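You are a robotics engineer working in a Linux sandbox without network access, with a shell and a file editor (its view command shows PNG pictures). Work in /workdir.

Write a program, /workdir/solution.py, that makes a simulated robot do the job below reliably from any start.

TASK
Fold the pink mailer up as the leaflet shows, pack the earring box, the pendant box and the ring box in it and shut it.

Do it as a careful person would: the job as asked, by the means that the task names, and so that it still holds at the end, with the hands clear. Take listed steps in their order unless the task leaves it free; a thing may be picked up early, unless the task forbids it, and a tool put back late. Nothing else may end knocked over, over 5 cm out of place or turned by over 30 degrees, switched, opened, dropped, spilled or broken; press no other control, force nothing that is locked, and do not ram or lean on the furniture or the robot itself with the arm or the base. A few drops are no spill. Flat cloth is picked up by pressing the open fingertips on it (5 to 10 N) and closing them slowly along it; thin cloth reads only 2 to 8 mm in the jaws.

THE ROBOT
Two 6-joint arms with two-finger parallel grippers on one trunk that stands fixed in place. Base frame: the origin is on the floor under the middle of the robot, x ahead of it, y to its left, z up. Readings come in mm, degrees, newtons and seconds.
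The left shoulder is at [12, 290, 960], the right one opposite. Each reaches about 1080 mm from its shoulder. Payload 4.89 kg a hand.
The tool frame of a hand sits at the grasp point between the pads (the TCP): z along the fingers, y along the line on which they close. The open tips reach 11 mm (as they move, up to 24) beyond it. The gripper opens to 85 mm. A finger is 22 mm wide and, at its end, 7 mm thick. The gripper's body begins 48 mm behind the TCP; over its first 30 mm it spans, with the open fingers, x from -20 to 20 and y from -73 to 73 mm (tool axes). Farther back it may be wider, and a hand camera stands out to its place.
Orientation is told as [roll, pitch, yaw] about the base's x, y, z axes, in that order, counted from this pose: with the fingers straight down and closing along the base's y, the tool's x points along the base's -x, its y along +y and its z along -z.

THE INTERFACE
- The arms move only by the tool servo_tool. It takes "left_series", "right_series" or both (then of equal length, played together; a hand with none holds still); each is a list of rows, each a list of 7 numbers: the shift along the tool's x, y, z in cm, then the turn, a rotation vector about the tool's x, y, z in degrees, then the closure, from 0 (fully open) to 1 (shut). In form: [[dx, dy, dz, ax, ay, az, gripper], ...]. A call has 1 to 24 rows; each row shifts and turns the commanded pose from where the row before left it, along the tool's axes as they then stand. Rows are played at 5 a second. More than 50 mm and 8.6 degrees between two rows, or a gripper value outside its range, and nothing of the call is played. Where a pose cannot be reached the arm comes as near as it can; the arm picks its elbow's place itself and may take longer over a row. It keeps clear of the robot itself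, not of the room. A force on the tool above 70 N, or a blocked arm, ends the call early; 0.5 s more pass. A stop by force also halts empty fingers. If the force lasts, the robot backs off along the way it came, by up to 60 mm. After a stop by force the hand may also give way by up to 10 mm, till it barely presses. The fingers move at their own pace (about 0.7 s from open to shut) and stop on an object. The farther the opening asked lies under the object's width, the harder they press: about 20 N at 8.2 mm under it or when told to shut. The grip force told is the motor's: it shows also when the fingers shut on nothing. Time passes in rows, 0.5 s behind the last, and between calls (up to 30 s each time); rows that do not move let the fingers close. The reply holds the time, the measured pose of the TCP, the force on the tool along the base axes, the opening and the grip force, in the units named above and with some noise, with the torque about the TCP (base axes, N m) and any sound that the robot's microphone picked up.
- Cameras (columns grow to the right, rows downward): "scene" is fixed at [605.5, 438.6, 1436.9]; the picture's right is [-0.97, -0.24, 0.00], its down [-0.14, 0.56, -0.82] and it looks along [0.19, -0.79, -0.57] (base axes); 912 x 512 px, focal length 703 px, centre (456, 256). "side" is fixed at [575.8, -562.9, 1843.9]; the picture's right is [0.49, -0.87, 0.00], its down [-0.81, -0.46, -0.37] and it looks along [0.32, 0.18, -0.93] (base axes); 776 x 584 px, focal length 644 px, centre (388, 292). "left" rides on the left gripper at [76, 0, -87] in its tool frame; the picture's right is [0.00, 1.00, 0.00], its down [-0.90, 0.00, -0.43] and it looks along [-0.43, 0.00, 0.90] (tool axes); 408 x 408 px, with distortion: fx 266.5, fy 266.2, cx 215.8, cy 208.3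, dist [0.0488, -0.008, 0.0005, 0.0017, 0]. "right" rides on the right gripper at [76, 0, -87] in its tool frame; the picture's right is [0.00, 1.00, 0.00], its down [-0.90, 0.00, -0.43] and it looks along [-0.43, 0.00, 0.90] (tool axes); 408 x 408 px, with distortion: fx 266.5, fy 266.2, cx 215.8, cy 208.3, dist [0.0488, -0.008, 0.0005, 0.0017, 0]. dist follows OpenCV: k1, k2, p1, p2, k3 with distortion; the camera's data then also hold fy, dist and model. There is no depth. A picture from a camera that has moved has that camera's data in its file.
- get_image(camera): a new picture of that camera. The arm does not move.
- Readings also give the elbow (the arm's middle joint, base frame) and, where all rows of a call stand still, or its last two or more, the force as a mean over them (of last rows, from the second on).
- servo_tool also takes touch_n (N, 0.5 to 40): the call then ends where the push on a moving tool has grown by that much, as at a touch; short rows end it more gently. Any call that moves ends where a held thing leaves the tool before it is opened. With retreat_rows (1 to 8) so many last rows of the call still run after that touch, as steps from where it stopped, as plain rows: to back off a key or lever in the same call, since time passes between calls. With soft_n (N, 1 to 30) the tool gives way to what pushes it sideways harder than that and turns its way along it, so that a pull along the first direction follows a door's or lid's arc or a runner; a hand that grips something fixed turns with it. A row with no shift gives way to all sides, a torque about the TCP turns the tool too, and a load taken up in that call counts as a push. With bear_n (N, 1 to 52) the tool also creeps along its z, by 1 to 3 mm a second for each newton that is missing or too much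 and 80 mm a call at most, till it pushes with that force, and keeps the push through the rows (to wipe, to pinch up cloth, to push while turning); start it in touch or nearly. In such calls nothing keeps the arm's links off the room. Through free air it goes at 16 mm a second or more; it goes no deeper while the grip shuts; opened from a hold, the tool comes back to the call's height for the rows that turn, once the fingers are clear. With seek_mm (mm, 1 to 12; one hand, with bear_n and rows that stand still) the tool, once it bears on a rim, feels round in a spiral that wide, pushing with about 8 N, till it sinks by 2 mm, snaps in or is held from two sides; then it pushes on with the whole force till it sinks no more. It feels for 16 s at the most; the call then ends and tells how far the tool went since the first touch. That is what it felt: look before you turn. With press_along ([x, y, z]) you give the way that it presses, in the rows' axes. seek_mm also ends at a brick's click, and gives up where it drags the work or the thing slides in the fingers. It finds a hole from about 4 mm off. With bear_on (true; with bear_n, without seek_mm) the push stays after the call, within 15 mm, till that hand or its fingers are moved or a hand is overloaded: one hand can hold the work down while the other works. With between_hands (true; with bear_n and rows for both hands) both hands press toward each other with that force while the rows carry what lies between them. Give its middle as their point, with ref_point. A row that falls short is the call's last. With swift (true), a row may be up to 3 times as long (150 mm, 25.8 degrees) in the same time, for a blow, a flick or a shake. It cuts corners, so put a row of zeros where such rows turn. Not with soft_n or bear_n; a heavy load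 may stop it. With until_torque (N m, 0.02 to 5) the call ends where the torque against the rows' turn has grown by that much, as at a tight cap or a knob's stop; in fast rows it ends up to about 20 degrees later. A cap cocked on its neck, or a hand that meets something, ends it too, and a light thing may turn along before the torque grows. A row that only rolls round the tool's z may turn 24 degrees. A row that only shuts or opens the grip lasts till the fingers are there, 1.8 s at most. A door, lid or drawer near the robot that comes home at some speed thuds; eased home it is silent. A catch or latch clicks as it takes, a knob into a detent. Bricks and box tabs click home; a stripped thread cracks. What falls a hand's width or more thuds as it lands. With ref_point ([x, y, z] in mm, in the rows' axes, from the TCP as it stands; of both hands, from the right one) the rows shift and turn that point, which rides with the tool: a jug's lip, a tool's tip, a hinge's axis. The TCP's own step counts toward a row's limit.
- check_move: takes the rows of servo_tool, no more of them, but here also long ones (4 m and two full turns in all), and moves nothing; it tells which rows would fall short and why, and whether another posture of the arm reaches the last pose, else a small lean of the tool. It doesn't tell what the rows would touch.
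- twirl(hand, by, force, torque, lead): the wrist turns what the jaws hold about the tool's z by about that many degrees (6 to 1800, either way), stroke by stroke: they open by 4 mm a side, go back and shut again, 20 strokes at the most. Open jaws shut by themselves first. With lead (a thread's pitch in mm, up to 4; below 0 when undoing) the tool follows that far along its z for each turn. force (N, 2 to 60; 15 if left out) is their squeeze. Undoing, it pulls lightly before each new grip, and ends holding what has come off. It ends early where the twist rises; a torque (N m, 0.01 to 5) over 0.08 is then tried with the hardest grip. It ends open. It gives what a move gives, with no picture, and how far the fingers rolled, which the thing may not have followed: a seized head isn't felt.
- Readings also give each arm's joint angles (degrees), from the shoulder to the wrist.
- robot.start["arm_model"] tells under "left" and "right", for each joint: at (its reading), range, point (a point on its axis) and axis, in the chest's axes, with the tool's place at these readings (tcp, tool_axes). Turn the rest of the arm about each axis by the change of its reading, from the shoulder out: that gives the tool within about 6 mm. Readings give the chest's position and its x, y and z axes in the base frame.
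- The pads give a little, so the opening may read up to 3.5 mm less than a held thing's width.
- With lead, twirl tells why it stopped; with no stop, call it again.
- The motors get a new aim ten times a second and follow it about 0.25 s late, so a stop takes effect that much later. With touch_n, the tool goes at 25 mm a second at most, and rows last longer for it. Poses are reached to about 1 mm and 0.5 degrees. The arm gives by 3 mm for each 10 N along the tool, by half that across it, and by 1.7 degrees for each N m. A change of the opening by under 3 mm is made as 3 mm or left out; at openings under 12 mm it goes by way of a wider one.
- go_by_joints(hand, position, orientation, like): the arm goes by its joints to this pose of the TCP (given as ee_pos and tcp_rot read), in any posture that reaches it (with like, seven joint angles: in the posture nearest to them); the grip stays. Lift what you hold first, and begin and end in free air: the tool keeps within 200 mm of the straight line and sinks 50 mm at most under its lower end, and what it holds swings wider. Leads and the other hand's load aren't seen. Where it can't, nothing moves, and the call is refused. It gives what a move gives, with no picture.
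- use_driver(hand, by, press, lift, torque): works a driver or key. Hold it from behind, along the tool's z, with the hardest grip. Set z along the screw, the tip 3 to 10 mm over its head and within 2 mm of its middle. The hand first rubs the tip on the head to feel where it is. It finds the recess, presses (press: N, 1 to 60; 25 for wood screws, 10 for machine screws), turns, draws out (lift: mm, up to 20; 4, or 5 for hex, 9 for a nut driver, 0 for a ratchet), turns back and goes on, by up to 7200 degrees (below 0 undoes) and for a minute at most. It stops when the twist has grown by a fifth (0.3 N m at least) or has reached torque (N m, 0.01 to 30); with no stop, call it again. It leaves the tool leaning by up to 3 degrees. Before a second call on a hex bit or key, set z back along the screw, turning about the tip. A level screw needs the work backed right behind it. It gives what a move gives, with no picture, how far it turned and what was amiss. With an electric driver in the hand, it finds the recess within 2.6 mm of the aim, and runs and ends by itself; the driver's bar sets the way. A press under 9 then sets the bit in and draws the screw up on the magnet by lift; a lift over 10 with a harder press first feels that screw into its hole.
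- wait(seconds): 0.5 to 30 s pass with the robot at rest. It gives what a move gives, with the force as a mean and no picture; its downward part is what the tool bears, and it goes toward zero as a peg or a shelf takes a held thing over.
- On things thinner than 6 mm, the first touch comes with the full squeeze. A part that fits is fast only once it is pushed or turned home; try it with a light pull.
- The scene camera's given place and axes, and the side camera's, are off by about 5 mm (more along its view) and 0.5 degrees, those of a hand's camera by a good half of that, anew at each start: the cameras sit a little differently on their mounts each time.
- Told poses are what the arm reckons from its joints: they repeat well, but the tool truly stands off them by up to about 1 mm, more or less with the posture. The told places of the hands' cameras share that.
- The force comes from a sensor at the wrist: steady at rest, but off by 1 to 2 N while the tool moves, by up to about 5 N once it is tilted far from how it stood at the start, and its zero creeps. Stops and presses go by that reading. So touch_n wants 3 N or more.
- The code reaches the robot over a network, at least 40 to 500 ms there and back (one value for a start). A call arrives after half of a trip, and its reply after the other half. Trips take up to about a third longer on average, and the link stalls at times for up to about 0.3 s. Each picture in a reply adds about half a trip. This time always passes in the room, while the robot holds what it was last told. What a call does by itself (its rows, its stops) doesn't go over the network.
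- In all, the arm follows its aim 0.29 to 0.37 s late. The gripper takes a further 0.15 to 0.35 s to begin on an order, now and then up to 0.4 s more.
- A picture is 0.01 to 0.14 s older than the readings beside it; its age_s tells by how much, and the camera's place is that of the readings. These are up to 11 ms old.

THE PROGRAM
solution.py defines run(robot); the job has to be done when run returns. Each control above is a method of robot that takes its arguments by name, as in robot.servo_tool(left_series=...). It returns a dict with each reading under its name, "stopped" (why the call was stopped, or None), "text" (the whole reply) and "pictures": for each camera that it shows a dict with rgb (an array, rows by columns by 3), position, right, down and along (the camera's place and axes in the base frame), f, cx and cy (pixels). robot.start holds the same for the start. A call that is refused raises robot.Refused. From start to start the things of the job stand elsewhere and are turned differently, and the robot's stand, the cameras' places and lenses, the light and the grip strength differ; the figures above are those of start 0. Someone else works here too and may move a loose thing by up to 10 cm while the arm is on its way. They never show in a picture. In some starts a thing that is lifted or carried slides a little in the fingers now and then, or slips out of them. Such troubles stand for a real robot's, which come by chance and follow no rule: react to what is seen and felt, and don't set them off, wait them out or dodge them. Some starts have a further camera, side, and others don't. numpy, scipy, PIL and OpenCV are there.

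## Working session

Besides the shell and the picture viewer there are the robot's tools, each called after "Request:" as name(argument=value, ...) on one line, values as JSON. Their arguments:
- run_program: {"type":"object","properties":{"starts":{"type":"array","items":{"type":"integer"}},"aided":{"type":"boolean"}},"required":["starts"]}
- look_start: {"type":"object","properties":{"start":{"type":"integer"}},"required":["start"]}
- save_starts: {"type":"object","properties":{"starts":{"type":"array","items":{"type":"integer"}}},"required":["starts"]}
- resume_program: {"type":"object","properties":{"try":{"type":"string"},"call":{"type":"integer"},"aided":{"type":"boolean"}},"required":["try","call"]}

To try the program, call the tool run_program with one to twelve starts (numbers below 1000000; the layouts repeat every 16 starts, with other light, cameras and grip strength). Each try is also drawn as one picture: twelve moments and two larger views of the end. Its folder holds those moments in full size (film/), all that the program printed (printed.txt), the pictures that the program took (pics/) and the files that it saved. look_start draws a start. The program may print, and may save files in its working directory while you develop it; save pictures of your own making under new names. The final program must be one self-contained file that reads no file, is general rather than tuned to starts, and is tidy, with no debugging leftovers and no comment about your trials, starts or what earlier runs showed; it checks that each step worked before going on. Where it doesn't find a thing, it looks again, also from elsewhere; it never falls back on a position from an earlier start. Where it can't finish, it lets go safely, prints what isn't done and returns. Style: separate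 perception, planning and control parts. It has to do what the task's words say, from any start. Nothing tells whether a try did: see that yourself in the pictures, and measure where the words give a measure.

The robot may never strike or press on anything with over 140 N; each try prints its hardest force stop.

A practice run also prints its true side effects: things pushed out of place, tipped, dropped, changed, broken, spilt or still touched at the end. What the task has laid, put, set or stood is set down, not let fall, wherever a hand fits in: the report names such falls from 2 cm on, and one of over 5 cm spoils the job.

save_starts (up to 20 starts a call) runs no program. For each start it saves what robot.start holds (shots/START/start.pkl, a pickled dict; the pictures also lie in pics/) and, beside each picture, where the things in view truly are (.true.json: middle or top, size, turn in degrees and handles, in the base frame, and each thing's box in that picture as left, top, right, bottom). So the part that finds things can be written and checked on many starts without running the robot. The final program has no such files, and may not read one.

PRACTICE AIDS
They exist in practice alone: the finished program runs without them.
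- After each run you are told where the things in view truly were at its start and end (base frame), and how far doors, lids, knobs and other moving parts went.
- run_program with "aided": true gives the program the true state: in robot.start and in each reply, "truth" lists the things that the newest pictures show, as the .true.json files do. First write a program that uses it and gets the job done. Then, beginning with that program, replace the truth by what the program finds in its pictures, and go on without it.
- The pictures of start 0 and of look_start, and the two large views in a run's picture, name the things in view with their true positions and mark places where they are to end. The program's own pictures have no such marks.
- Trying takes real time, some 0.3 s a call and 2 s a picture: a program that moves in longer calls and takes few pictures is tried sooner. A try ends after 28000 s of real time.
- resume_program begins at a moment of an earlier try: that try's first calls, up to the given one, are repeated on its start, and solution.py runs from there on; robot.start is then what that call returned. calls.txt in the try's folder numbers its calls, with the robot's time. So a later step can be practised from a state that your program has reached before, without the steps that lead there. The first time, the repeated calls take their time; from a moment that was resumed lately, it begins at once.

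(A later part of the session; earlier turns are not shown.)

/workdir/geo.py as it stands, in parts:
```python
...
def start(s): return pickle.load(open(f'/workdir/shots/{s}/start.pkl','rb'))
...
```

```bash
cd /workdir && cat geo.py && cat kin.py && cat card.py && cat show.py && cat solution.py
```

```text
import numpy as np, pickle, json, glob, cv2
def ray(c,u,v):
    x=(u-c['cx'])/c['f']; y=(v-c['cy'])/c.get('fy',c['f'])
    if 'dist' in c:
        K=np.array([[c['f'],0,c['cx']],[0,c['fy'],c['cy']],[0,0,1]])
        x,y=cv2.undistortPoints(np.array([[[u,v]]],float),K,np.array(c['dist'],float))[0,0]
    return np.array(c['right'])*x+np.array(c['down'])*y+np.array(c['along'])
def onz(c,u,v,z=740):
    r=ray(c,u,v); p=np.array(c['position']); return p+r*(z-p[2])/r[2]
def tri(obs):
    A=np.zeros((3,3));b=np.zeros(3)
    for c,u,v in obs:
        r=ray(c,u,v); r/=np.linalg.norm(r); M=np.eye(3)-np.outer(r,r); A+=M; b+=M@np.array(c['position'])
    return np.linalg.solve(A,b)
def proj(c,P):
    P=np.asarray(P,float)-np.array(c['position']); z=P@np.array(c['along'])
    x=P@np.array(c['right'])/z; y=P@np.array(c['down'])/z
    if 'dist' in c:
        k1,k2,p1,p2,k3=c['dist']; r2=x*x+y*y; s=1+k1*r2+k2*r2**2+k3*r2**3
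        x,y=x*s+2*p1*x*y+p2*(r2+2*x*x), y*s+p1*(r2+2*y*y)+2*p2*x*y
    return np.stack([c['cx']+c['f']*x,c['cy']+c.get('fy',c['f'])*y],-1)
def ortho(c,o,ex,ey,w,h,res=1.0):
    "picture of plane: o + ex*col*res + ey*row*res"
    U,V=np.meshgrid(np.arange(int(w/res))*res,np.arange(int(h/res))*res)
    P=np.array(o)+U[...,None]*np.array(ex)+V[...,None]*np.array(ey)
    uv=proj(c,P).astype(np.float32)
    return cv2.remap(c['rgb'],uv[...,0],uv[...,1],cv2.INTER_CUBIC)
def start(s): return pickle.load(open(f'/workdir/shots/{s}/start.pkl','rb'))
def loadpic(p):
    c=json.load(open(p[:-4]+'.json')); c['rgb']=cv2.imread(p)[...,::-1].copy(); return c
def save(p,rgb): cv2.imwrite(p,np.ascontiguousarray(rgb[...,::-1]))
import numpy as np
from scipy.spatial.transform import Rotation as Rot
def rmat(a,t):
    x,y,z=a; K=np.array([[0,-z,y],[z,0,-x],[-y,x,0]]); return np.eye(3)+np.sin(t)*K+(1-np.cos(t))*K@K
class Arm:
    def __init__(s,start,h):
        m=start['arm_model'][h]; s.idx=[0,1,3,4,5,6]
        C=np.array(start['chest axes']).T; c=np.array(start['chest position'])
        s.at=np.array(m['at'])[s.idx]; s.rng=np.array(m['range'])[s.idx]
        s.pt=np.array(m['point'])[s.idx]@C.T+c; ax=np.array(m['axis'])[s.idx]@C.T; s.ax=ax/np.linalg.norm(ax,axis=1)[:,None]
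        s.tcp=C@np.array(m['tcp'])+c; s.R=C@np.array(m['tool_axes']).T
    def fk(s,q):
        R=np.eye(3); t=np.zeros(3); P=[];A=[]
        for i in range(6):
            P.append(R@s.pt[i]+t); A.append(R@s.ax[i]); Q=rmat(s.ax[i],np.radians(q[i]-s.at[i]))
            t=R@(s.pt[i]-Q@s.pt[i])+t; R=R@Q
        return R@s.tcp+t,R@s.R,np.array(P),np.array(A)
    def ik(s,p,R,q=None,it=60):
        q=np.array(s.at if q is None else q,float)
        for _ in range(it):
            x,Q,P,A=s.fk(q); e=np.r_[p-x,300*Rot.from_matrix(R@Q.T).as_rotvec()]
            if np.linalg.norm(e)<0.1: break
            J=np.vstack([np.cross(A,x-P).T,300*A.T])
            d=np.degrees(np.linalg.solve(J.T@J+200*np.eye(6),J.T@e)); d*=min(1,20/abs(d).max())
            q=np.clip(q+d,s.rng[:,0],s.rng[:,1])
        return q,np.linalg.norm(e)
def tipz(g):
    y=50.2-42.7*g-13.2
    return 10.2+np.sqrt(57.5**2-y*y)-44.0
def hand_spheres(g):
    "x,y,z,r in the tool frame"
    w=42.7*(1-g); t=tipz(g); S=[]
    ky=63-6*g; kz=-90+24*g
    for s in(-1,1):
        for x in(-7,0,7):
            for z in(4,12,20,28,34): S.append((x,s*(w+4),t-z,4.5))
        S+=[(0,s*(w+5),t-24,11),(0,s*(w+10),t-38,14),(0,s*(w+18),t-51,15)]
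        a=np.array([0,s*(w+18),t-51]); b=np.array([0,s*(ky-8),kz])
        S+=[(*(a+(b-a)*k),16) for k in(.5,1)]
        S+=[(x,s*(w+13)/2,(t-45-78)/2,11) for x in(-9,9)]
    S+=[(0,0,-85,30),(0,0,-110,40),(0,0,-135,42),(0,0,-165,42),(0,0,-200,44),(0,0,-242,48),(0,0,-270,46)]
    S+=[(82,0,-100,24),(58,0,-115,13),(-45,0,-100,20),(-45,0,-122,20)]
    return np.array(S,float)
def hand_world(p,R,g):
    S=hand_spheres(g); return np.c_[S[:,:3]@R.T+p,S[:,3]]
def gap(A,B): return (np.linalg.norm(A[:,None,:3]-B[None,:,:3],axis=2)-A[:,None,3]-B[None,:,3]).min()
def arm_spheres(arm,q):
    x,Q,P,A=arm.fk(q); S=[]
    W=x-242*Q[:,2]
    for a,b,r in((P[2],P[3],48),(P[3],P[4],48),(P[4],W,48),(P[3]+(P[3]-P[4])*.3,P[3],48),(P[4]+(P[4]-W)*.3,P[4],46)):
        n=int(np.linalg.norm(a-b)/30)+1; S+=[(*(a+(b-a)*k/n),r) for k in range(n+1)]
    return np.array(S)
import numpy as np, cv2
from kin import rmat, tipz
HZ=1.5
def _panels():
    P={'floor':(None,None,None,[(-83,-49),(83,-49),(83,49),(-83,49)])}
    for n,s in(('f',-1),('b',1)):
        P[n+'w']=('floor',(0,49*s),(0,s),[(-80.5,49*s),(80.5,49*s),(80.5,97*s),(-80.5,97*s)])
    P['lid']=('bw',(0,97),(0,1),[(-72.3,97),(72.3,97),(72.3,191.5),(-72.3,191.5)])
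    P['tf']=('lid',(0,191.5),(0,1),[(-67,191.5),(67,191.5),(67,215),(58,230),(46,234),(-46,234),(-58,230),(-67,215)])
    for m,k in(('l',-1),('r',1)):
        mir=lambda pts,s=1:[(x*k,y*s) for x,y in pts]
        for n,s in(('f',-1),('b',1)): P[m+n+'e']=(n+'w',(80.5*k,0),(k,0),mir([(80.5,52.5),(125,52.5),(125,79),(100,95),(80.5,95)],s))
        P[m+'ow']=('floor',(83*k,0),(k,0),mir([(83,-50.3),(131.5,-50.3),(131.5,50.3),(83,50.3)]))
        P[m+'wt']=(m+'ow',(131.5*k,0),(k,0),mir([(131.5,-46.5),(138.3,-46.5),(138.3,46.5),(131.5,46.5)]))
        P[m+'iw']=(m+'wt',(138.3*k,0),(k,0),mir([(138.3,-46),(184,-43.5),(184,43.5),(138.3,46)]))
        P[m+'lw']=('lid',(72.3*k,0),(k,0),mir([(72.3,99),(85,103),(100,116),(111,138),(111,170),(98,181),(72.3,183)]))
    return P
PANELS=_panels()
def _samples(poly,step=4):
    poly=np.array(poly,np.float32); out=[]
    for a,b in zip(poly,np.roll(poly,-1,0)):
        n=int(np.linalg.norm(b-a)/2)+1; out+=[a+(b-a)*i/n for i in range(n)]
    lo,hi=poly.min(0),poly.max(0)
    out+=[(x,y) for x in np.arange(lo[0],hi[0],step) for y in np.arange(lo[1],hi[1],step) if cv2.pointPolygonTest(poly,(float(x),float(y)),False)>0]
    return np.c_[np.array(out),np.full(len(out),HZ)]
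SAMPLES={k:_samples(v[3]) for k,v in PANELS.items()}
class Card:
    def __init__(s,M,**A): s.M=M; s.A=A
    def T(s,n):
        par,h,o,_=PANELS[n]
        if par is None: return s.M.R,s.M.o
        R,t=s.T(par); Q=rmat((o[1],-o[0],0),np.radians(s.A.get(n,0))); h=np.array([*h,HZ])
        return R@Q,R@(h-Q@h)+t
    def pt(s,n,x,y,z=HZ): R,t=s.T(n); return R@np.array([x,y,z],float)+t
    def pts(s,n): R,t=s.T(n); return SAMPLES[n]@R.T+t
    def poly(s,n): return np.array([s.pt(n,*p) for p in PANELS[n][3]])
    def but(s,**A): return Card(s.M,**{**s.A,**A})
    def gaps(s,p,R,g,skip=()):
        return {n:round(float(hand_dist((s.pts(n)-p)@R,g).min())-1.45,1) for n in PANELS if n not in skip}
def _seg(P,a,b):
    a=np.array(a,float); d=np.array(b,float)-a; t=np.clip((P-a)@d/(d@d),0,1); return np.linalg.norm(P-a-t[:,None]*d,axis=1)
def _both(*d):
    d=np.stack(d); return np.where(d.max(0)>0,np.linalg.norm(np.maximum(d,0),axis=0),d.max(0))
def hand_dist(P,g):
    x=abs(P[:,0]); y=abs(P[:,1]); z=P[:,2]; w=42.7*(1-g); t=tipz(g); Q=np.c_[y,z]; u=t-z
    ky=62+0*g; kz=-87+24*g
    D=[_both(x-11,abs(y-w-3.75)-3.75,abs(u-19)-19),
       _both(x-13.5,w+6-y,(y-w-14-(u-7)*17/44)*.93,7-u,u-57),
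       _both(x-19.5,_seg(Q,(w+7.5,t-44.5),(13.2,-78))-6),
       _both(x-13.5,_seg(Q,(w+25.5,t-51),(ky-5*g,kz))-6),
       _both(x-13.5,_seg(Q,(30.6,-84),(ky-5*g,kz))-7),
       _both(x-20,y-40,z+66),
       _both(np.hypot(x,y)-42,z+80,-300-z),
       np.linalg.norm(P-[82,0,-100],axis=1)-24,_seg(P,(-45,0,-100),(-45,0,-122))-20]
    return np.min(D,0)
def draw(path,scenes,res=1.,size=(420,300)):
    "scenes: list of (card,[(p,R,g)..]); top, front and side views in the card's frame"
    rows=[]
    for card,hands in scenes:
        M=card.M; ims=[]
        for a,b in((0,1),(0,2),(1,2)):
            im=np.full((size[1],size[0],3),255,np.uint8); oy=size[1]*(.6 if b==1 else .85)
            f=lambda W:np.c_[size[0]/2+((W-M.o)@M.R)[:,a]/res,oy-((W-M.o)@M.R)[:,b]/res].round().astype(np.int32)
            for (p,R,g),col in zip(hands,((200,160,120),(120,200,160))):
                G=np.mgrid[-70:110:2.,-80:80:2.,-150:26:2.].reshape(3,-1).T; G=G[hand_dist(G,g)<0]
                for u,v in f(G@R.T+p):
                    if 0<=u<size[0]-1 and 0<=v<size[1]-1: im[v:v+2,u:u+2]=col
            for n in PANELS: cv2.polylines(im,[f(card.poly(n))],True,(80,0,220),1)
            ims.append(im)
        rows.append(np.hstack(ims))
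    cv2.imwrite(path,np.vstack(rows))
import cv2,glob,sys,numpy as np
from geo import *
# show.py run  cam:idx ... ; fixed cameras are cropped round the point given by env or default
run=glob.glob(f'runs/{sys.argv[1]}*')[0]; ims=[]; import os
P=np.array(eval(os.environ.get('P','[705,-335,790]')),float); W=float(os.environ.get('W',360)); S=int(os.environ.get('S',480))
for a in sys.argv[2:]:
    cam,i=a.split(':'); f=sorted(glob.glob(f'{run}/pics/*_{cam}.png'),key=lambda x:int(os.path.basename(x).split('_')[0]))[int(i)]; c=loadpic(f); im=c['rgb'][...,::-1]
    if cam in('side','scene'):
        u,v=proj(c,P); r=W/2*c['f']/((P-c['position'])@c['along']); k=S/2/r
        im=cv2.warpAffine(im,np.array([[k,0,S/2-k*u],[0,k,S/2-k*v]]),(S,S),flags=cv2.INTER_CUBIC)
    else: im=cv2.resize(im,(S,S),interpolation=cv2.INTER_CUBIC)
    cv2.putText(im,os.path.basename(f)[:-4],(4,16),0,.5,(0,255,255),1); ims.append(im)
n=int(os.environ.get('N',3)); n=min(n,len(ims)); ims+=[np.zeros_like(ims[0])]*(-len(ims)%n)
cv2.imwrite('pics/a.png',np.vstack([np.hstack(ims[i:i+n]) for i in range(0,len(ims),n)]))
import sys,os; sys.path.insert(0,'/workdir')
from lib import *
def run(robot):
    b=Bot(robot); b.dec=1; b.lax=True; b.see('side')
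    for i in range(5):
        b.rel('right',[0,0,-3]); b.hold('right',3); b.see('side')
    for i in range(6):
        b.rel('right',[0,0,4]); b.see('side')
    b.rel('right',[0,0,60]); b.rel('right',[0,-100,0]); b.see('side','scene')
```

View /workdir/start0/pics/000_side.png

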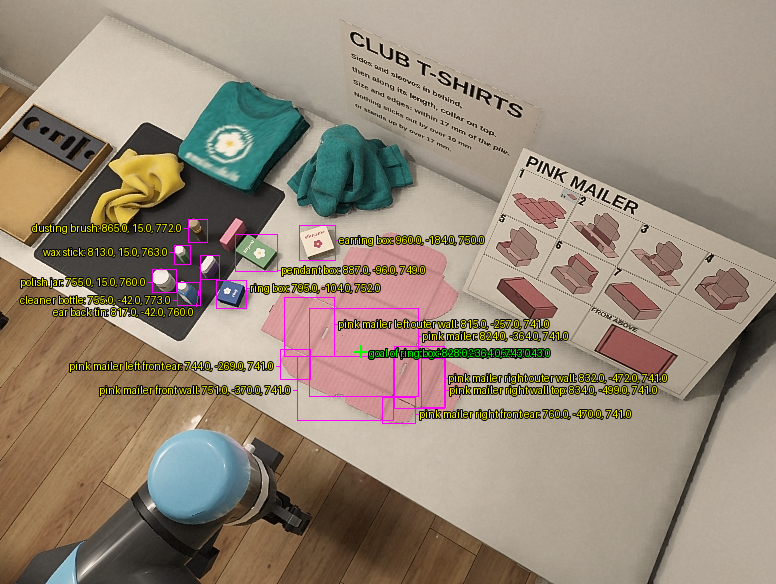

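```bash
cd /workdir && ls runs && ls shots/0 shots/0/pics && python3 -c "
import json
t=json.load(open('shots/0/pics/000_side.true.json'))
for x in (t['things'] if isinstance(t,dict) else t): print({k:v for k,v in x.items() if k not in ('box',)})
" | cut -c1-420 && cat shots/0/pics/000_right.json && tail -5 runs/039*/calls.txt | cut -c1-200
```

```text
002_start0
003_start0
004_start0
005_start0
006_start0
007_start0
008_start0
009_start0
010_start0
011_start0
012_start0
013_start0
014_start0
015_start0
016_start0
017_start0
018_start0
019_start0
020_start0
021_start0
022_start0
023_start0
024_start0
025_start0
026_start0
027_start0
028_start0
029_start0
030_start0
031_start0
032_start0
033_start0
034_start0
035_start0
036_start0
037_start0
038_start0
039_start0
040_start0
shots/0:
pics
start.pkl

shots/0/pics:
000_left.json
000_left.png
000_left.true.json
000_right.json
000_right.png
000_right.true.json
000_scene.json
000_scene.png
000_scene.true.json
000_side.json
000_side.png
000_side.true.json
{'name': 'pink mailer', 'centre': [824.0, -364.0, 741.0], 'size': [166.0, 98.0, 3.0], 'yaw': -86.0, 'tilt': 0, 'foot_top_z': [740.0, 743.0]}
{'name': 'earring box', 'centre': [960.0, -184.0, 750.0], 'size': [52.0, 52.0, 20.0], 'yaw': 140.0, 'tilt': 0, 'foot_top_z': [740.0, 760.0]}
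{'name': 'pink mailer inside', 'top': [828.0, -364.0, 743.0], 'size': [122.0, 71.0], 'yaw': -86.0}
{'name': 'pendant box', 'centre': [887.0, -96.0, 749.0], 'size': [40.0, 66.0, 18.0], 'yaw': 177.0, 'tilt': 0, 'foot_top_z': [740.0, 758.0]}
{'name': 'ring box', 'centre': [795.0, -104.0, 752.0], 'size': [38.0, 38.0, 24.0], 'yaw': 12.0, 'tilt': 0, 'foot_top_z': [740.0, 764.0]}
{'name': 'polish jar', 'centre': [755.0, 15.0, 760.0], 'size': [31.0, 31.0, 40.0], 'yaw': -90.0, 'tilt': 0, 'foot_top_z': [740.0, 780.0]}
{'name': 'cleaner bottle', 'centre': [755.0, -42.0, 773.0], 'size': [22.0, 22.0, 66.0], 'yaw': -90.0, 'tilt': 0, 'foot_top_z': [740.0, 806.0]}
{'name': 'pink mailer front wall', 'centre': [751.0, -370.0, 741.0], 'moves': 'turns', 'axis': [-0.08, 1.0, 0.0], 'pivot': [775.0, -368.0, 741.0], 'now': 0.0, 'shut_open': [90.0, 0.0]}
{'name': 'pink mailer right front ear', 'centre': [760.0, -470.0, 741.0], 'handles': [[765.0, -486.0, 741.0]], 'moves': 'turns', 'axis': [-1.0, -0.08, 0.0], 'pivot': [756.0, -450.0, 741.0], 'now': -0.0, 'shut_open': [90.0, 0.0]}
{'name': 'pink mailer left front ear', 'centre': [744.0, -269.0, 741.0], 'handles': [[747.0, -253.0, 741.0]], 'moves': 'turns', 'axis': [1.0, 0.08, 0.0], 'pivot': [744.0, -290.0, 741.0], 'now': -0.0, 'shut_open': [90.0, 0.0]}
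{'name': 'wax stick', 'centre': [813.0, 15.0, 763.0], 'size': [18.0, 16.0, 46.0], 'yaw': -90.0, 'tilt': 0, 'foot_top_z': [740.0, 786.0]}
{'name': 'ear back tin', 'centre': [817.0, -42.0, 760.0], 'size': [15.0, 35.0, 40.0], 'yaw': -90.0, 'tilt': 0, 'foot_top_z': [740.0, 780.0]}
{'name': 'dusting brush', 'centre': [865.0, 15.0, 772.0], 'size': [20.0, 20.0, 64.0], 'yaw': -90.0, 'tilt': 0, 'foot_top_z': [740.0, 804.0]}
{'name': 'pink mailer right outer wall', 'centre': [832.0, -472.0, 741.0], 'moves': 'turns', 'axis': [-1.0, -0.08, 0.0], 'pivot': [830.0, -447.0, 741.0], 'now': -0.0, 'shut_open': [90.0, 0.0]}
{'name': 'pink mailer left outer wall', 'centre': [815.0, -257.0, 741.0], 'moves': 'turns', 'axis': [1.0, 0.08, 0.0], 'pivot': [817.0, -281.0, 741.0], 'now': -0.0, 'shut_open': [90.0, 0.0]}
{'name': 'pink mailer right wall top', 'centre': [834.0, -499.0, 741.0], 'moves': 'turns', 'axis': [-1.0, -0.08, 0.0], 'pivot': [834.0, -495.0, 741.0], 'now': -0.0, 'shut_open': [90.0, 0.0]}
{"position": [463.1, -395.7, 1093.0], "right": [-0.0008, 1.0, -0.0016], "down": [0.9027, 0.0014, 0.4304], "along": [0.4304, -0.001, -0.9026], "f": 266.5, "cx": 215.8, "cy": 208.3, "fy": 266.2, "dist": [0.0488, -0.008, 0.0005, 0.0017, 0], "model": "radial", "age_s": 0.097}442 584.0 s get_image
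443 585.3 s servo_tool
444 586.6 s servo_tool
445 586.7 s get_image
446 586.9 s get_image
```

```bash
cd /workdir && ls -d --full-time runs/0{22,23,34,35,36,37,38,39,40}* | awk '{print $7,$9}'; ls runs/*/pics/*_right.png | tail -40 | tr '\n' ' '; echo; cat runs/*/printed.txt | grep -o "\(stopped\|Stopped\|The call\|the held\|heard\).\{0,200\}" | sed 's/[0-9.-]\+/N/g' | sort | uniq -c | sort -rn | head -12; python3 -c "
import pickle
s=pickle.load(open('shots/0/start.pkl','rb')); print(list(s.keys())); print(s['arm_model']['right'])"; cat runs/035*/printed.txt | cut -c1-220 | tail -42
```

```text
05:37:31.685006591 runs/022_start0
05:38:40.465008718 runs/023_start0
05:55:38.137040183 runs/034_start0
05:56:54.073042531 runs/035_start0
06:00:03.745048396 runs/036_start0
06:01:44.145051500 runs/037_start0
06:03:33.997054896 runs/038_start0
06:06:59.645061255 runs/039_start0
06:08:10.061063432 runs/040_start0
runs/019_start0/pics/149_right.png runs/019_start0/pics/164_right.png runs/020_start0/pics/182_right.png runs/020_start0/pics/184_right.png runs/020_start0/pics/190_right.png runs/020_start0/pics/192_right.png runs/020_start0/pics/198_right.png runs/020_start0/pics/200_right.png runs/020_start0/pics/223_right.png runs/020_start0/pics/237_right.png runs/020_start0/pics/243_right.png runs/020_start0/pics/250_right.png runs/020_start0/pics/256_right.png runs/021_start0/pics/233_right.png runs/021_start0/pics/241_right.png runs/021_start0/pics/246_right.png runs/022_start0/pics/224_right.png runs/022_start0/pics/226_right.png runs/022_start0/pics/242_right.png runs/022_start0/pics/247_right.png runs/022_start0/pics/262_right.png runs/022_start0/pics/268_right.png runs/022_start0/pics/276_right.png runs/022_start0/pics/298_right.png runs/023_start0/pics/236_right.png runs/024_start0/pics/297_right.png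 runs/025_start0/pics/299_right.png runs/026_start0/pics/339_right.png runs/027_start0/pics/354_right.png runs/028_start0/pics/331_right.png runs/028_start0/pics/336_right.png runs/028_start0/pics/340_right.png runs/028_start0/pics/344_right.png runs/028_start0/pics/348_right.png runs/028_start0/pics/352_right.png runs/028_start0/pics/356_right.png runs/033_start0/pics/381_right.png runs/036_start0/pics/429_right.png runs/037_start0/pics/436_right.png runs/038_start0/pics/437_right.png 
     16 stopped in row N (right hand): TOUCH
      9 stopped in row N (right hand): the held thing left the tool
      5 stopped': None, 't': N}
      4 stopped in row N (right hand): the force on the tool changed by as much as was asked; the commanded pose now lies on the row's line, as far along as t
      4 stopped in row N (left hand): TOUCH
      3 stopped in row N (right hand): the force on the tool passed its limit at N N (the readings are from after the stop)
      3 stopped in row N (left hand): the held thing left the tool
      2 stopped']) or 'block' in str(sNlast['stopped']): raise RuntimeError('stop')
      2 heard: click
      1 stopped': None, 't': N, 'heard': 'click'}
      1 stopped', 'text', 't', 'left_ee_pos', 'left_tcp_rot', 'left_contact_force', 'left_torque', 'left_opening', 'left_grip_force', 'left_joint angles', 'left_elbow', 'right_ee_pos', 'right_tcp_rot', 'right_contac
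      1 stopped in row N (right hand): the held thing left the tool; the commanded pose is now the measured one
['stopped', 'text', 't', 'left_ee_pos', 'left_tcp_rot', 'left_contact_force', 'left_torque', 'left_opening', 'left_grip_force', 'left_joint angles', 'left_elbow', 'right_ee_pos', 'right_tcp_rot', 'right_contact_force', 'right_torque', 'right_opening', 'right_grip_force', 'right_joint angles', 'right_elbow', 'chest position', 'chest axes', 'pictures', 'arm_model']
{'at': [-13.26, -0.79, 0.0, 111.24, 110.4, 90.11, -13.31], 'range': [[-170.0, 170.0], [-95.0, 112.0], [0.0, 0.0], [2.0, 164.0], [-66.0, 273.0], [-170.0, 170.0], [-175.0, 175.0]], 'point': [[60.0, -420.0, 0.0], [91.7, -285.7, 0.0], [91.7, -285.7, 0.0], [55.9, -411.9, 425.0], [413.4, -496.1, 287.9], [442.6, -372.5, 287.9], [539.7, -395.6, 187.8]], 'axis': [[0.0, 0.0, 1.0], [0.2294, 0.9733, 0.0], [0.0, 0.0, 0.0], [0.2294, 0.9733, 0.0], [-0.2294, -0.9733, 0.0], [-0.9733, 0.2294, 0.001], [-0.0014, -0.0016, -1.0]], 'slides': [False, False, False, False, False, False, False], 'tcp': [539.5, -395.8, 45.8], 'tool_axes': [[-1.0, -0.0009, 0.0014], [-0.0009, 1.0, -0.0016], [-0.0014, -0.0016, -1.0]]}
1 SEE [701.0, -334.0, 741.0] -91.0 0 bw=86 fw=87 lfe=90 liw=85 low=90 lwt=94 rbe=91 rfe=90 row=41
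9.5

8 r [ 699.1 -418.3  822.2] e [-0.1  0.8 -2.7] 0.3 F [-0.2  0.2  0.4] o 13.7  stopped in row 1 (right hand): the held thing left the tool
t: 450.6
left_ee_pos: [698.4, -254.6, 788.1]
left_tcp_rot: [0.0, -25.1, -1.2]
left_contact_force: [0.3, 2.3, 1.3]
left_torque: [-0.23, 0.08, -0.04]
left_opening: 9.5
left_grip_force: 19.1
left_joint angles: [42.5, 67.4, 0.0, 44.9, 131.8, 106.2, 38.5]
left_elbow: [345.0, 150.0, 1123.1]
right_ee_pos: [699.0, -417.5, 819.5]
right_tcp_rot: [0.1, -0.1, 88.9]
right_contact_force: [-0.2, 0.2, 0.4]
right_torque: [-0.02, -0.04, -0.02]
right_opening: 13.7
right_grip_force: 0.0
right_joint angles: [-11.9, 32.6, 0.0, 98.3, 130.8, 89.9, -100.8]
right_elbow: [285.2, -460.0, 1317.9]
right joints allow a turn about the tool's z of: [270.0, -70.0]
chest position: [0.1, -0.1, 960.0]
chest axes: [[1.0, 0.0, 0.0], [0.0, 1.0, 0.0], [0.0, 0.0, 1.0]]
stopped in row 1 (right hand): the held thing left the tool; the commanded pose is now the measured one
10 SEE [702.0, -335.0, 741.0] -91.0 0 bw=87 fw=88 lfe=89 liw=86 low=90 lwt=94 rbe=87 rfe=85 row=41
12 SEE [702.0, -335.0, 742.0] -91.0 0 bw=87 fw=88 lfe=89 liw=86 low=90 lwt=94 tf=91
17 SEE [701.0, -335.0, 742.0] -91.0 0 bw=87 fw=88 lfe=90 liw=86 low=90 lwt=94 rbe=90 rfe=89 riw=58 row=90 rwt=94
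20 SEE [702.0, -334.0, 743.0] -91.0 1 bw=87 fw=88 lfe=90 liw=86 low=90 lwt=94 rbe=90 rfe=90 riw=108 row=90 rwt=72
24 SEE [701.0, -336.0, 742.0] -91.0 0 bw=87 fw=88 lfe=89 liw=87 low=90 lwt=93 rbe=89 rfe=89 riw=102 row=90 rwt=77
26 r [ 701.6 -411.   807.9] e [0.2 2.3 5.3] 0.2 F [ 0.2  5.7 13.2] o 0.0  heard: click
27 SEE [701.0, -336.0, 742.0] -91.0 0 bw=88 fw=88 lfe=89 liw=88 low=90 lwt=93 rbe=89 rfe=89 riw=90 row=89 rwt=89
n 27
34 SEE [702.0, -335.0, 741.0] -91.0 0 fw=89 lfe=89 liw=88 low=89 lwt=92 rfe=89 riw=90 row=89 rwt=90 tf=91
```

```bash
cd /workdir && grep -h "commanded pose now lies" runs/*/printed.txt | head -1 | cut -c1-500; grep -h "passed its limit" runs/*/printed.txt | head -1 | cut -c1-600; python3 -c "
import cv2,numpy as np
fs=['runs/020_start0/pics/182_right.png','runs/020_start0/pics/223_right.png','runs/022_start0/pics/226_right.png','runs/022_start0/pics/298_right.png','runs/038_start0/pics/437_right.png','shots/0/pics/000_right.png']
ims=[cv2.imread(f) for f in fs]
cv2.imwrite('pics/a.png',np.vstack([np.hstack(ims[:3]),np.hstack(ims[3:])]))"; cat runs/022*/solution.py 2>/dev/null | head -40; ls runs/022*
```

```text
4 r [ 720. -620.  740.] e [ 0.7 -0.2 10.2] 0.2 F [ 0.  -0.1  0.5] o 85.1 SHORT stopped in row 1 (right hand): the force on the tool changed by as much as was asked; the commanded pose now lies on the row's line, as far along as t
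54 r [ 723.3 -322.7  801.8] e [-14.2   5.1   4.1] 4.9 F [-0.9 -0.5  2.5] o 0.0  stops so far: 1, the hardest at 70 N stopped in row 24 (right hand): the force on the tool passed its limit at 70 N (the readings are from after the stop) (hand on the other arm)
import sys,os; sys.path.insert(0,'/workdir')
from lib import *
def run(robot):
    b=Bot(robot); b.quiet=True; b.see('side','right'); M=b.M()
    E=dict(rfe=90,rbe=90,lfe=90,lbe=90); C=Card(M,**E)
    b.go('right',[650,-480,950]); b.go('left',[650,-150,950])
    b.pin('left',M(-20,-20,3),tilted(-50,35,180),30,up=90); print('held',b.n)
    b.fly('right',M(90,40,130),R0)
    raise_wall(b,'right',C,'rbe',-33,45,amax=93); print('back',b.n); M=b.M(); C=Card(M,**E)
    b.go('right',[620,-480,950]); b.unpin('left',110); b.go('left',[620,-200,950])
    b.pin('left',M(-5,20,3),tilted(-90,35,0),30,up=90)
    raise_wall(b,'right',C,'rfe',-48,38,amax=93); print('front',b.n)
    b.unpin('left',110); b.fly('left',[620,-50,950],tilted(-70,20,180)); b.see('side'); M=b.M(); print('free',b.n)
    b.quiet=False
    p,R,g=F_pose(M,1,49); b.fly('right',p+30*Z,R,g); b.go('right',p+6*Z); b.go('right',p-8*Z,touch_n=3); b.see('right')
    for th in(55,62,70,78,86,92):
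        b.go('right',*F_pose(M,1,th,2)); b.hold('right',2); b.see('side')
    b.hold('right',4,bear_n=25,bear_on=True); b.see('side','right')
calls.txt
film
film.png
pics
printed.txt
solution.py
```

View /workdir/pics/a.png

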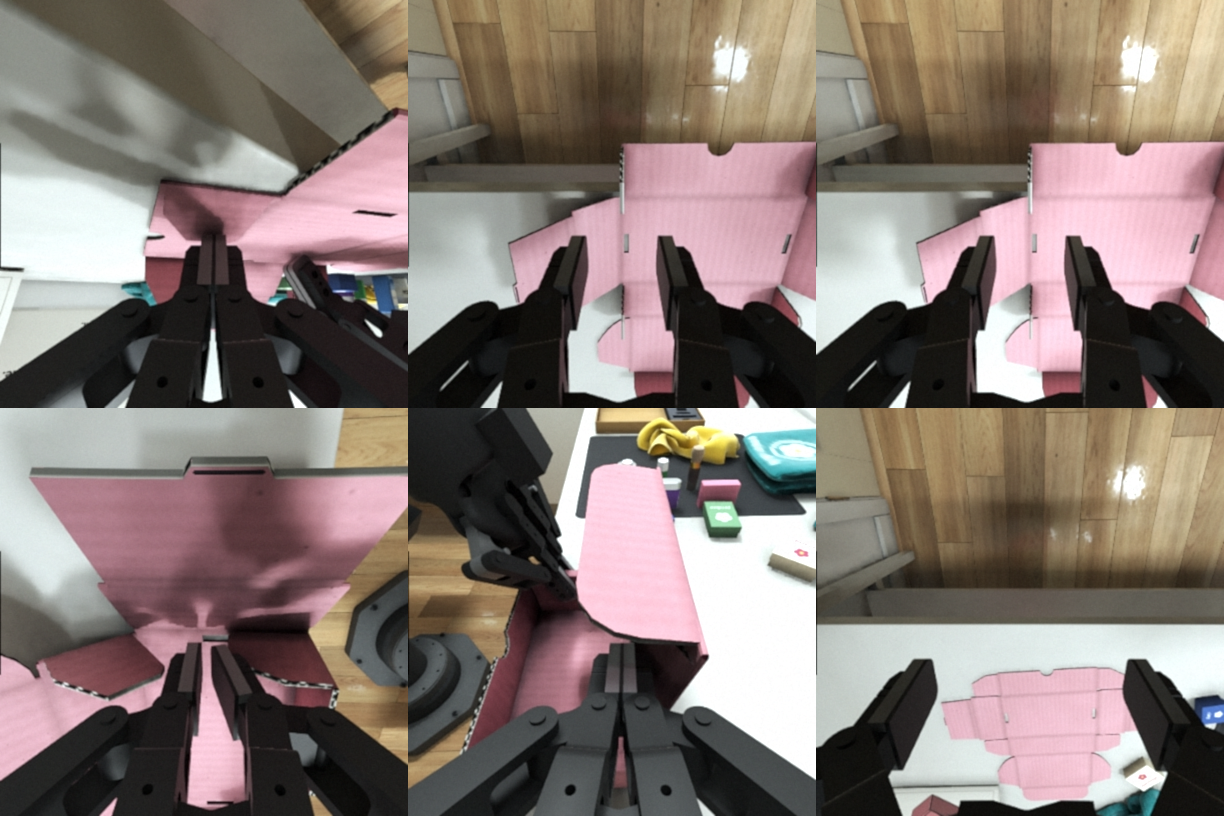

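```bash
cd /workdir && for r in 019 020 021 033 034 035 038 039; do echo "== $r"; tail -n +3 runs/${r}_start0/solution.py; done | cut -c1-260; cut -c1-150 runs/038*/printed.txt | grep SEE; cut -c1-170 runs/039*/printed.txt | grep SEE
```

```text
== 019
def run(robot):
    b=Bot(robot); b.quiet=True; b.see('side')
    LH=lambda: b.go('left',[600,50,950],tilted(-70,0,180))
    C=Card(b.M(),rfe=90,rbe=90)
    b.carry(C,'rbe',Mf(850,-350,90)); b.see('side','right'); M=b.M(); C=Card(M,rfe=90,rbe=90)
    b.fly('right',[560,-420,900],R0,1)
    b.go('left',[650,-150,950])
    b.pin('left',M(45,115,3),tilted(-70,35,180),30)
    fold(b,'right',C,'tf',-25,31,172,tilted(10,45,180))
    b.unpin('left'); LH(); b.go('right',[560,-380,900]); b.go('right',[650,-360,920],R0); b.see('side'); print('P2 done',b.n)
    C=Card(b.M(),rfe=90,rbe=90)
    b.carry(C,'rbe',Mf(710,-350,25)); b.see('side','right'); M=b.M(); C=Card(M,rfe=90,rbe=90)
    b.go('right',[760,-420,950]); b.fly('right',[560,-480,950],R0,1); b.see('side'); print('P3 placed',b.n)
== 020
def run(robot):
    b=Bot(robot); b.quiet=True; b.see('side'); M=b.M(); C=Card(M)
    LH=lambda: b.fly('left',[600,50,950],tilted(-70,0,180))
    b.go('left',[650,-150,950])
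    b.pin('left',M(30,30,3),tilted(-75,35,180),30)
    fold(b,'right',C,'lfe',-70,33,170,tilted(42,45,180))
    fold(b,'right',C,'lbe',70,33,170,tilted(10,45,180))
    fold(b,'right',C,'low',0,85,95,tilted(25,45,180))
    b.unpin('left'); LH(); b.go('right',[560,-420,900]); b.go('right',[650,-400,920],R0); b.see('side'); print('P3 done',b.n)
    E=dict(rfe=90,rbe=90,lfe=90,lbe=90)
    b.carry(Card(b.M(),**E),'rfe',Mf(760,-390,0)); b.see('side')
    b.carry(Card(b.M(),**E),'rfe',Mf(700,-330,-90)); b.see('side','right'); M=b.M(); C=Card(M,**E); print('P4',b.n)
    b.go('right',[650,-480,950]); b.go('left',[650,-150,950])
    b.pin('left',M(-5,-5,3),tilted(-70,35,180),30); print('P4 held',b.n)
    raise_wall(b,'right',C,'rfe',45,-40); print('front',b.n)
    raise_wall(b,'right',C,'rbe',45,-35); print('back',b.n)
== 021
def run(robot):
    b=Bot(robot); b.quiet=True; b.see('side','right'); M=b.M()
    E=dict(rfe=90,rbe=90,lfe=90,lbe=90); C=Card(M,**E)
    raise_wall(b,'right',C,'rfe',-48,40,amax=92); print('front',b.n)
    raise_wall(b,'right',C,'rbe',-45,35,amax=92); print('back',b.n)
    b.unpin('left',100); b.fly('left',[620,-50,950]); b.see('side'); M=b.M(); print('free',b.n)
== 033
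def run(robot):
    b=Bot(robot); b.dec=1; b.see('side'); M=Mf(701,-334,-91); b.lax=True
    b.rel('left',[0,0,45]); b.see('side','left')
    R=roll_pose(M,-1,-2,20,0,30,20)[1]; pt=M(-77,0,52)
    b.go('left',contact(pt+8*Z,-Z,R),R,1); b.go('left',contact(pt+3*Z,-Z,R),R,1)
    for d in(0,2,4,6,8,10):
        b.path('left',[(contact(pt-d*Z,-Z,R),)]*2); b.see('side'); print({k:v for k,v in b.last.items() if not k.startswith(('left','right','chest','text','truth','pictures'))})
    b.rel('left',[0,0,40]); b.see('side')
    b.grip['right']=G(14); b.rel('right',[0,0,10]); b.see('side'); b.rel('right',[0,0,100]); b.see('side','left','right')
== 034
def run(robot):
    b=Bot(robot); b.see('side'); M=Mf(701,-334,-91); b.lax=True
    b.grip['right']=G(14); b.rel('right',M.v(12,0,6)); b.rel('right',M.v(5,0,20)); b.rel('right',M.v(20,-25,20)); b.see('side'); b.rel('right',[0,0,60]); b.see('side')
    roll(b,'right',M,1)
    b.lax=True; b.rel('right',M.v(10,-20,60)); b.rel('left',M.v(-10,-20,60)); b.rel('right',M.v(100,-20,60)); b.rel('left',M.v(-100,-20,60)); b.see('side','scene')
== 035
def run(robot):
    b=Bot(robot); b.see('side'); M=Mf(701,-334,-91); b.lax=True; b.quiet=True
    b.rel('left',[0,0,20]); b.cmd['left']=b.pose('left'); b.path('left',[roll_pose(M,-1,-10,60,0,26,25)]*2); b.path('left',[roll_pose(M,-1,-10,25,0,26,25)]); b.hold('left',1,1); b.rel('left',[0,0,-3]); print(b.last['left_opening'])
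    b.grip['right']=G(14); b.rel('right',M.v(6,0,6)); print(b.last['text'].split('t: ')[0]);b.rel('right',M.v(0,0,20)); print(b.last['text']); b.cmd['right']=b.pose('right'); b.rel('right',M.v(20,-25,20)); b.see('side'); b.rel('right',[0,0,60]); b.see('side')
    roll(b,'right',M,1); print('n',b.n)
    b.lax=True; b.rel('right',M.v(10,-20,60)); b.hold('left',1,G(26)); b.rel('left',M.v(0,-20,60)); b.rel('right',M.v(100,-20,60)); b.rel('left',M.v(-100,-20,60)); b.see('side','scene')
== 038
def run(robot):
    b=Bot(robot); b.see('side'); M=b.M(); wing(b,'right',M,1,tilt=65,amax=175); print('n',b.n)
    b.quiet=True; b.fly('right',M(150,-40,200),R0); drop_wall(b,'left',M,-1); b.see('side'); M=b.M(); grab_wall(b,'right',M,1); b.see('side'); M=b.M(); b.quiet=False;  print('n',b.n)
    wing(b,'left',M,-1,tilt=65,amax=175); print('n',b.n)
== 039
def run(robot):
    b=Bot(robot); b.quiet=True; b.go('left',[620,-20,950]); b.grip['right']=1; drop_wall(b,'right',Mf(703,-335,-91),1); b.see('side'); M=b.M(); print('free',b.n)
    p,R,g=vgrip(M,0,91,-25); b.fly('right',M(120,-20,230),R,g); b.go('right',p-R[:,2]*35); b.go('right',p-R[:,2]*4); b.quiet=False; b.lax=True
    for a,f,l in((0,98,-25),(8,108,-18),(20,115,-10),(35,115,0),(50,115,12),(62,115,22),(72,115,28)):
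        b.path('right',[vgrip(M,a,f,l)]*2,step=8,astep=4); b.see('side')
    for a,l,w in((73,20,45),(75,0,48),(82,0,48),(88,0,48),(92,0,48),(96,0,48)):
        b.path('right',[vgrip(M,a,90,l,25,w)]*2,step=8,astep=4); b.see('side')
    b.rel('right',[0,0,80]); b.rel('right',[0,-100,0]); b.see('side','scene')
1 SEE [702.0, -336.0, 741.0] -91.0 0 bw=89 fw=89 lfe=89 liw=89 low=90 lwt=92 riw=90 tf=91
5 SEE [701.0, -336.0, 742.0] -92.0 0 bw=91 fw=89 lfe=90 liw=89 low=90 lwt=92 riw=90 rlw=11 row=89 rwt=90
7 SEE [700.0, -336.0, 743.0] -92.0 1 bw=92 fw=89 lfe=90 liw=89 low=90 lwt=92 riw=90 rlw=23 row=89 rwt=90
9 SEE [700.0, -336.0, 745.0] -92.0 2 fw=89 lfe=90 liw=89 low=90 lwt=92 rfe=89 riw=90 rlw=71 row=89 rwt=90
11 SEE [702.0, -336.0, 744.0] -91.0 2 fw=89 lfe=90 liw=89 low=90 lwt=92 riw=90 rlw=117 row=89 rwt=90
13 SEE [703.0, -336.0, 744.0] -91.0 1 fw=89 lfe=90 liw=89 low=90 lwt=91 lid=-2 riw=90 rlw=141 row=89 rwt=90 tf=91
15 SEE [704.0, -335.0, 743.0] -90.0 1 fw=89 lfe=90 liw=90 low=90 lwt=91 lid=-6 riw=90 rlw=160 rwt=90 tf=91
17 SEE [705.0, -335.0, 743.0] -90.0 1 fw=89 lfe=90 liw=90 low=90 lwt=91 lid=-7 riw=90 rlw=162 rwt=90 tf=91
18 SEE [705.0, -335.0, 743.0] -90.0 1 fw=89 lfe=90 liw=90 low=90 lwt=91 lid=-7 riw=90 rlw=162 rwt=90 tf=91
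21 SEE [703.0, -336.0, 741.0] -91.0 0 bw=89 fw=89 lfe=89 liw=90 low=90 lwt=91 rlw=89 rwt=90 tf=91
27 SEE [703.0, -336.0, 741.0] -91.0 0 fw=90 lfe=89 liw=90 low=89 lwt=90 rlw=89 row=89 rwt=90 tf=91
32 SEE [703.0, -334.0, 741.0] -91.0 0 bw=89 fw=90 lfe=89 lwt=90 riw=91 rlw=89 row=90 rwt=90 tf=91
36 SEE [702.0, -334.0, 742.0] -90.0 0 bw=91 fw=90 liw=90 llw=10 low=89 lwt=90 lid=5 riw=91 rlw=89 row=90 rwt=90
38 SEE [701.0, -334.0, 743.0] -90.0 1 bw=92 fw=90 liw=90 llw=24 low=89 lwt=90 lid=10 riw=91 rlw=89 row=90 rwt=90
40 SEE [701.0, -335.0, 744.0] -90.0 2 bw=92 fw=90 lfe=89 liw=90 llw=69 low=89 lwt=90 riw=90 rlw=89 row=90 rwt=90
42 SEE [702.0, -335.0, 744.0] -91.0 2 fw=90 lfe=89 liw=90 llw=114 low=89 lwt=90 lid=3 riw=90 rlw=89 row=90 rwt=90
44 SEE [703.0, -335.0, 744.0] -91.0 2 fw=90 liw=90 llw=140 low=89 lwt=90 lid=-2 riw=90 rlw=89 row=90 rwt=90 tf=91
46 SEE [704.0, -335.0, 743.0] -92.0 1 fw=90 liw=90 llw=159 low=89 lwt=90 lid=-6 riw=90 rlw=89 row=90 rwt=90 tf=91
48 SEE [705.0, -335.0, 743.0] -92.0 1 fw=90 liw=90 llw=162 low=89 lwt=90 lid=-8 riw=90 rlw=89 row=90 rwt=90 tf=91
49 SEE [705.0, -335.0, 743.0] -92.0 1 fw=90 liw=90 llw=162 lwt=90 lid=-8 rfe=90 riw=90 rlw=89 row=90 rwt=90 tf=91
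52 SEE [703.0, -335.0, 741.0] -91.0 0 bw=89 fw=90 llw=89 lwt=90 rfe=89 riw=90 rlw=89 row=90 rwt=90 tf=91
6 SEE [703.0, -335.0, 741.0] -91.0 0 bw=89 fw=90 rfe=89 riw=90 rlw=89 row=89 rwt=89 tf=91
11 SEE [703.0, -335.0, 741.0] -91.0 0 bw=89 liw=90 llw=89 low=89 lwt=90 riw=90 rlw=89 row=89 rwt=89 tf=97
13 SEE [702.0, -335.0, 741.0] -91.0 0 bw=90 fw=90 liw=90 llw=89 low=89 lwt=90 lid=5 riw=90 rlw=89 rwt=89 tf=107
15 SEE [700.0, -335.0, 741.0] -91.0 0 bw=92 fw=90 liw=90 llw=89 low=89 lwt=90 lid=13 riw=90 rlw=89 rwt=89 tf=117
17 SEE [699.0, -335.0, 741.0] -91.0 0 bw=92 fw=90 liw=90 llw=89 low=89 lwt=90 lid=27 riw=90 rlw=89 rwt=89 tf=123
19 SEE [698.0, -335.0, 741.0] -91.0 0 bw=92 fw=90 lfe=89 liw=90 llw=89 lwt=90 lid=42 riw=90 rlw=89 rwt=89 tf=126
21 SEE [699.0, -335.0, 741.0] -91.0 0 bw=92 fw=90 lfe=89 liw=90 llw=89 lwt=90 lid=56 riw=90 rlw=89 rwt=89 tf=125
23 SEE [703.0, -335.0, 741.0] -91.0 0 bw=92 fw=90 lfe=89 liw=90 llw=89 lwt=90 lid=68 rfe=89 rlw=89 rwt=89 tf=123
25 SEE [700.0, -335.0, 741.0] -91.0 0 fw=90 lfe=89 liw=90 llw=89 lwt=90 lid=68 rfe=89 riw=90 rlw=89 rwt=89 tf=103
27 SEE [699.0, -335.0, 741.0] -91.0 0 bw=92 fw=90 lfe=89 liw=90 llw=89 lwt=90 lid=70 rfe=89 rlw=89 rwt=89 tf=103
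29 SEE [699.0, -335.0, 741.0] -91.0 0 fw=90 lfe=89 liw=90 llw=89 lwt=90 lid=78 rfe=89 riw=90 rlw=89 rwt=89 tf=99
31 SEE [699.0, -335.0, 741.0] -91.0 0 fw=90 lfe=89 liw=90 llw=89 lwt=90 lid=84 rfe=89 riw=90 rlw=89 rwt=89 tf=96
33 SEE [699.0, -335.0, 741.0] -91.0 0 fw=89 lfe=89 liw=90 llw=89 lwt=90 lid=90 rfe=89 riw=90 rlw=89 rwt=89 tf=92
35 SEE [699.0, -335.0, 741.0] -91.0 0 fw=89 lfe=89 liw=90 llw=89 lwt=90 lid=92 rfe=89 riw=90 rlw=89 rwt=89 tf=92
39 SEE [698.0, -335.0, 741.0] -91.0 0 bw=91 fw=89 liw=90 llw=89 lwt=90 lid=52 rfe=89 riw=90 rlw=89 row=89 rwt=89 tf=92
```

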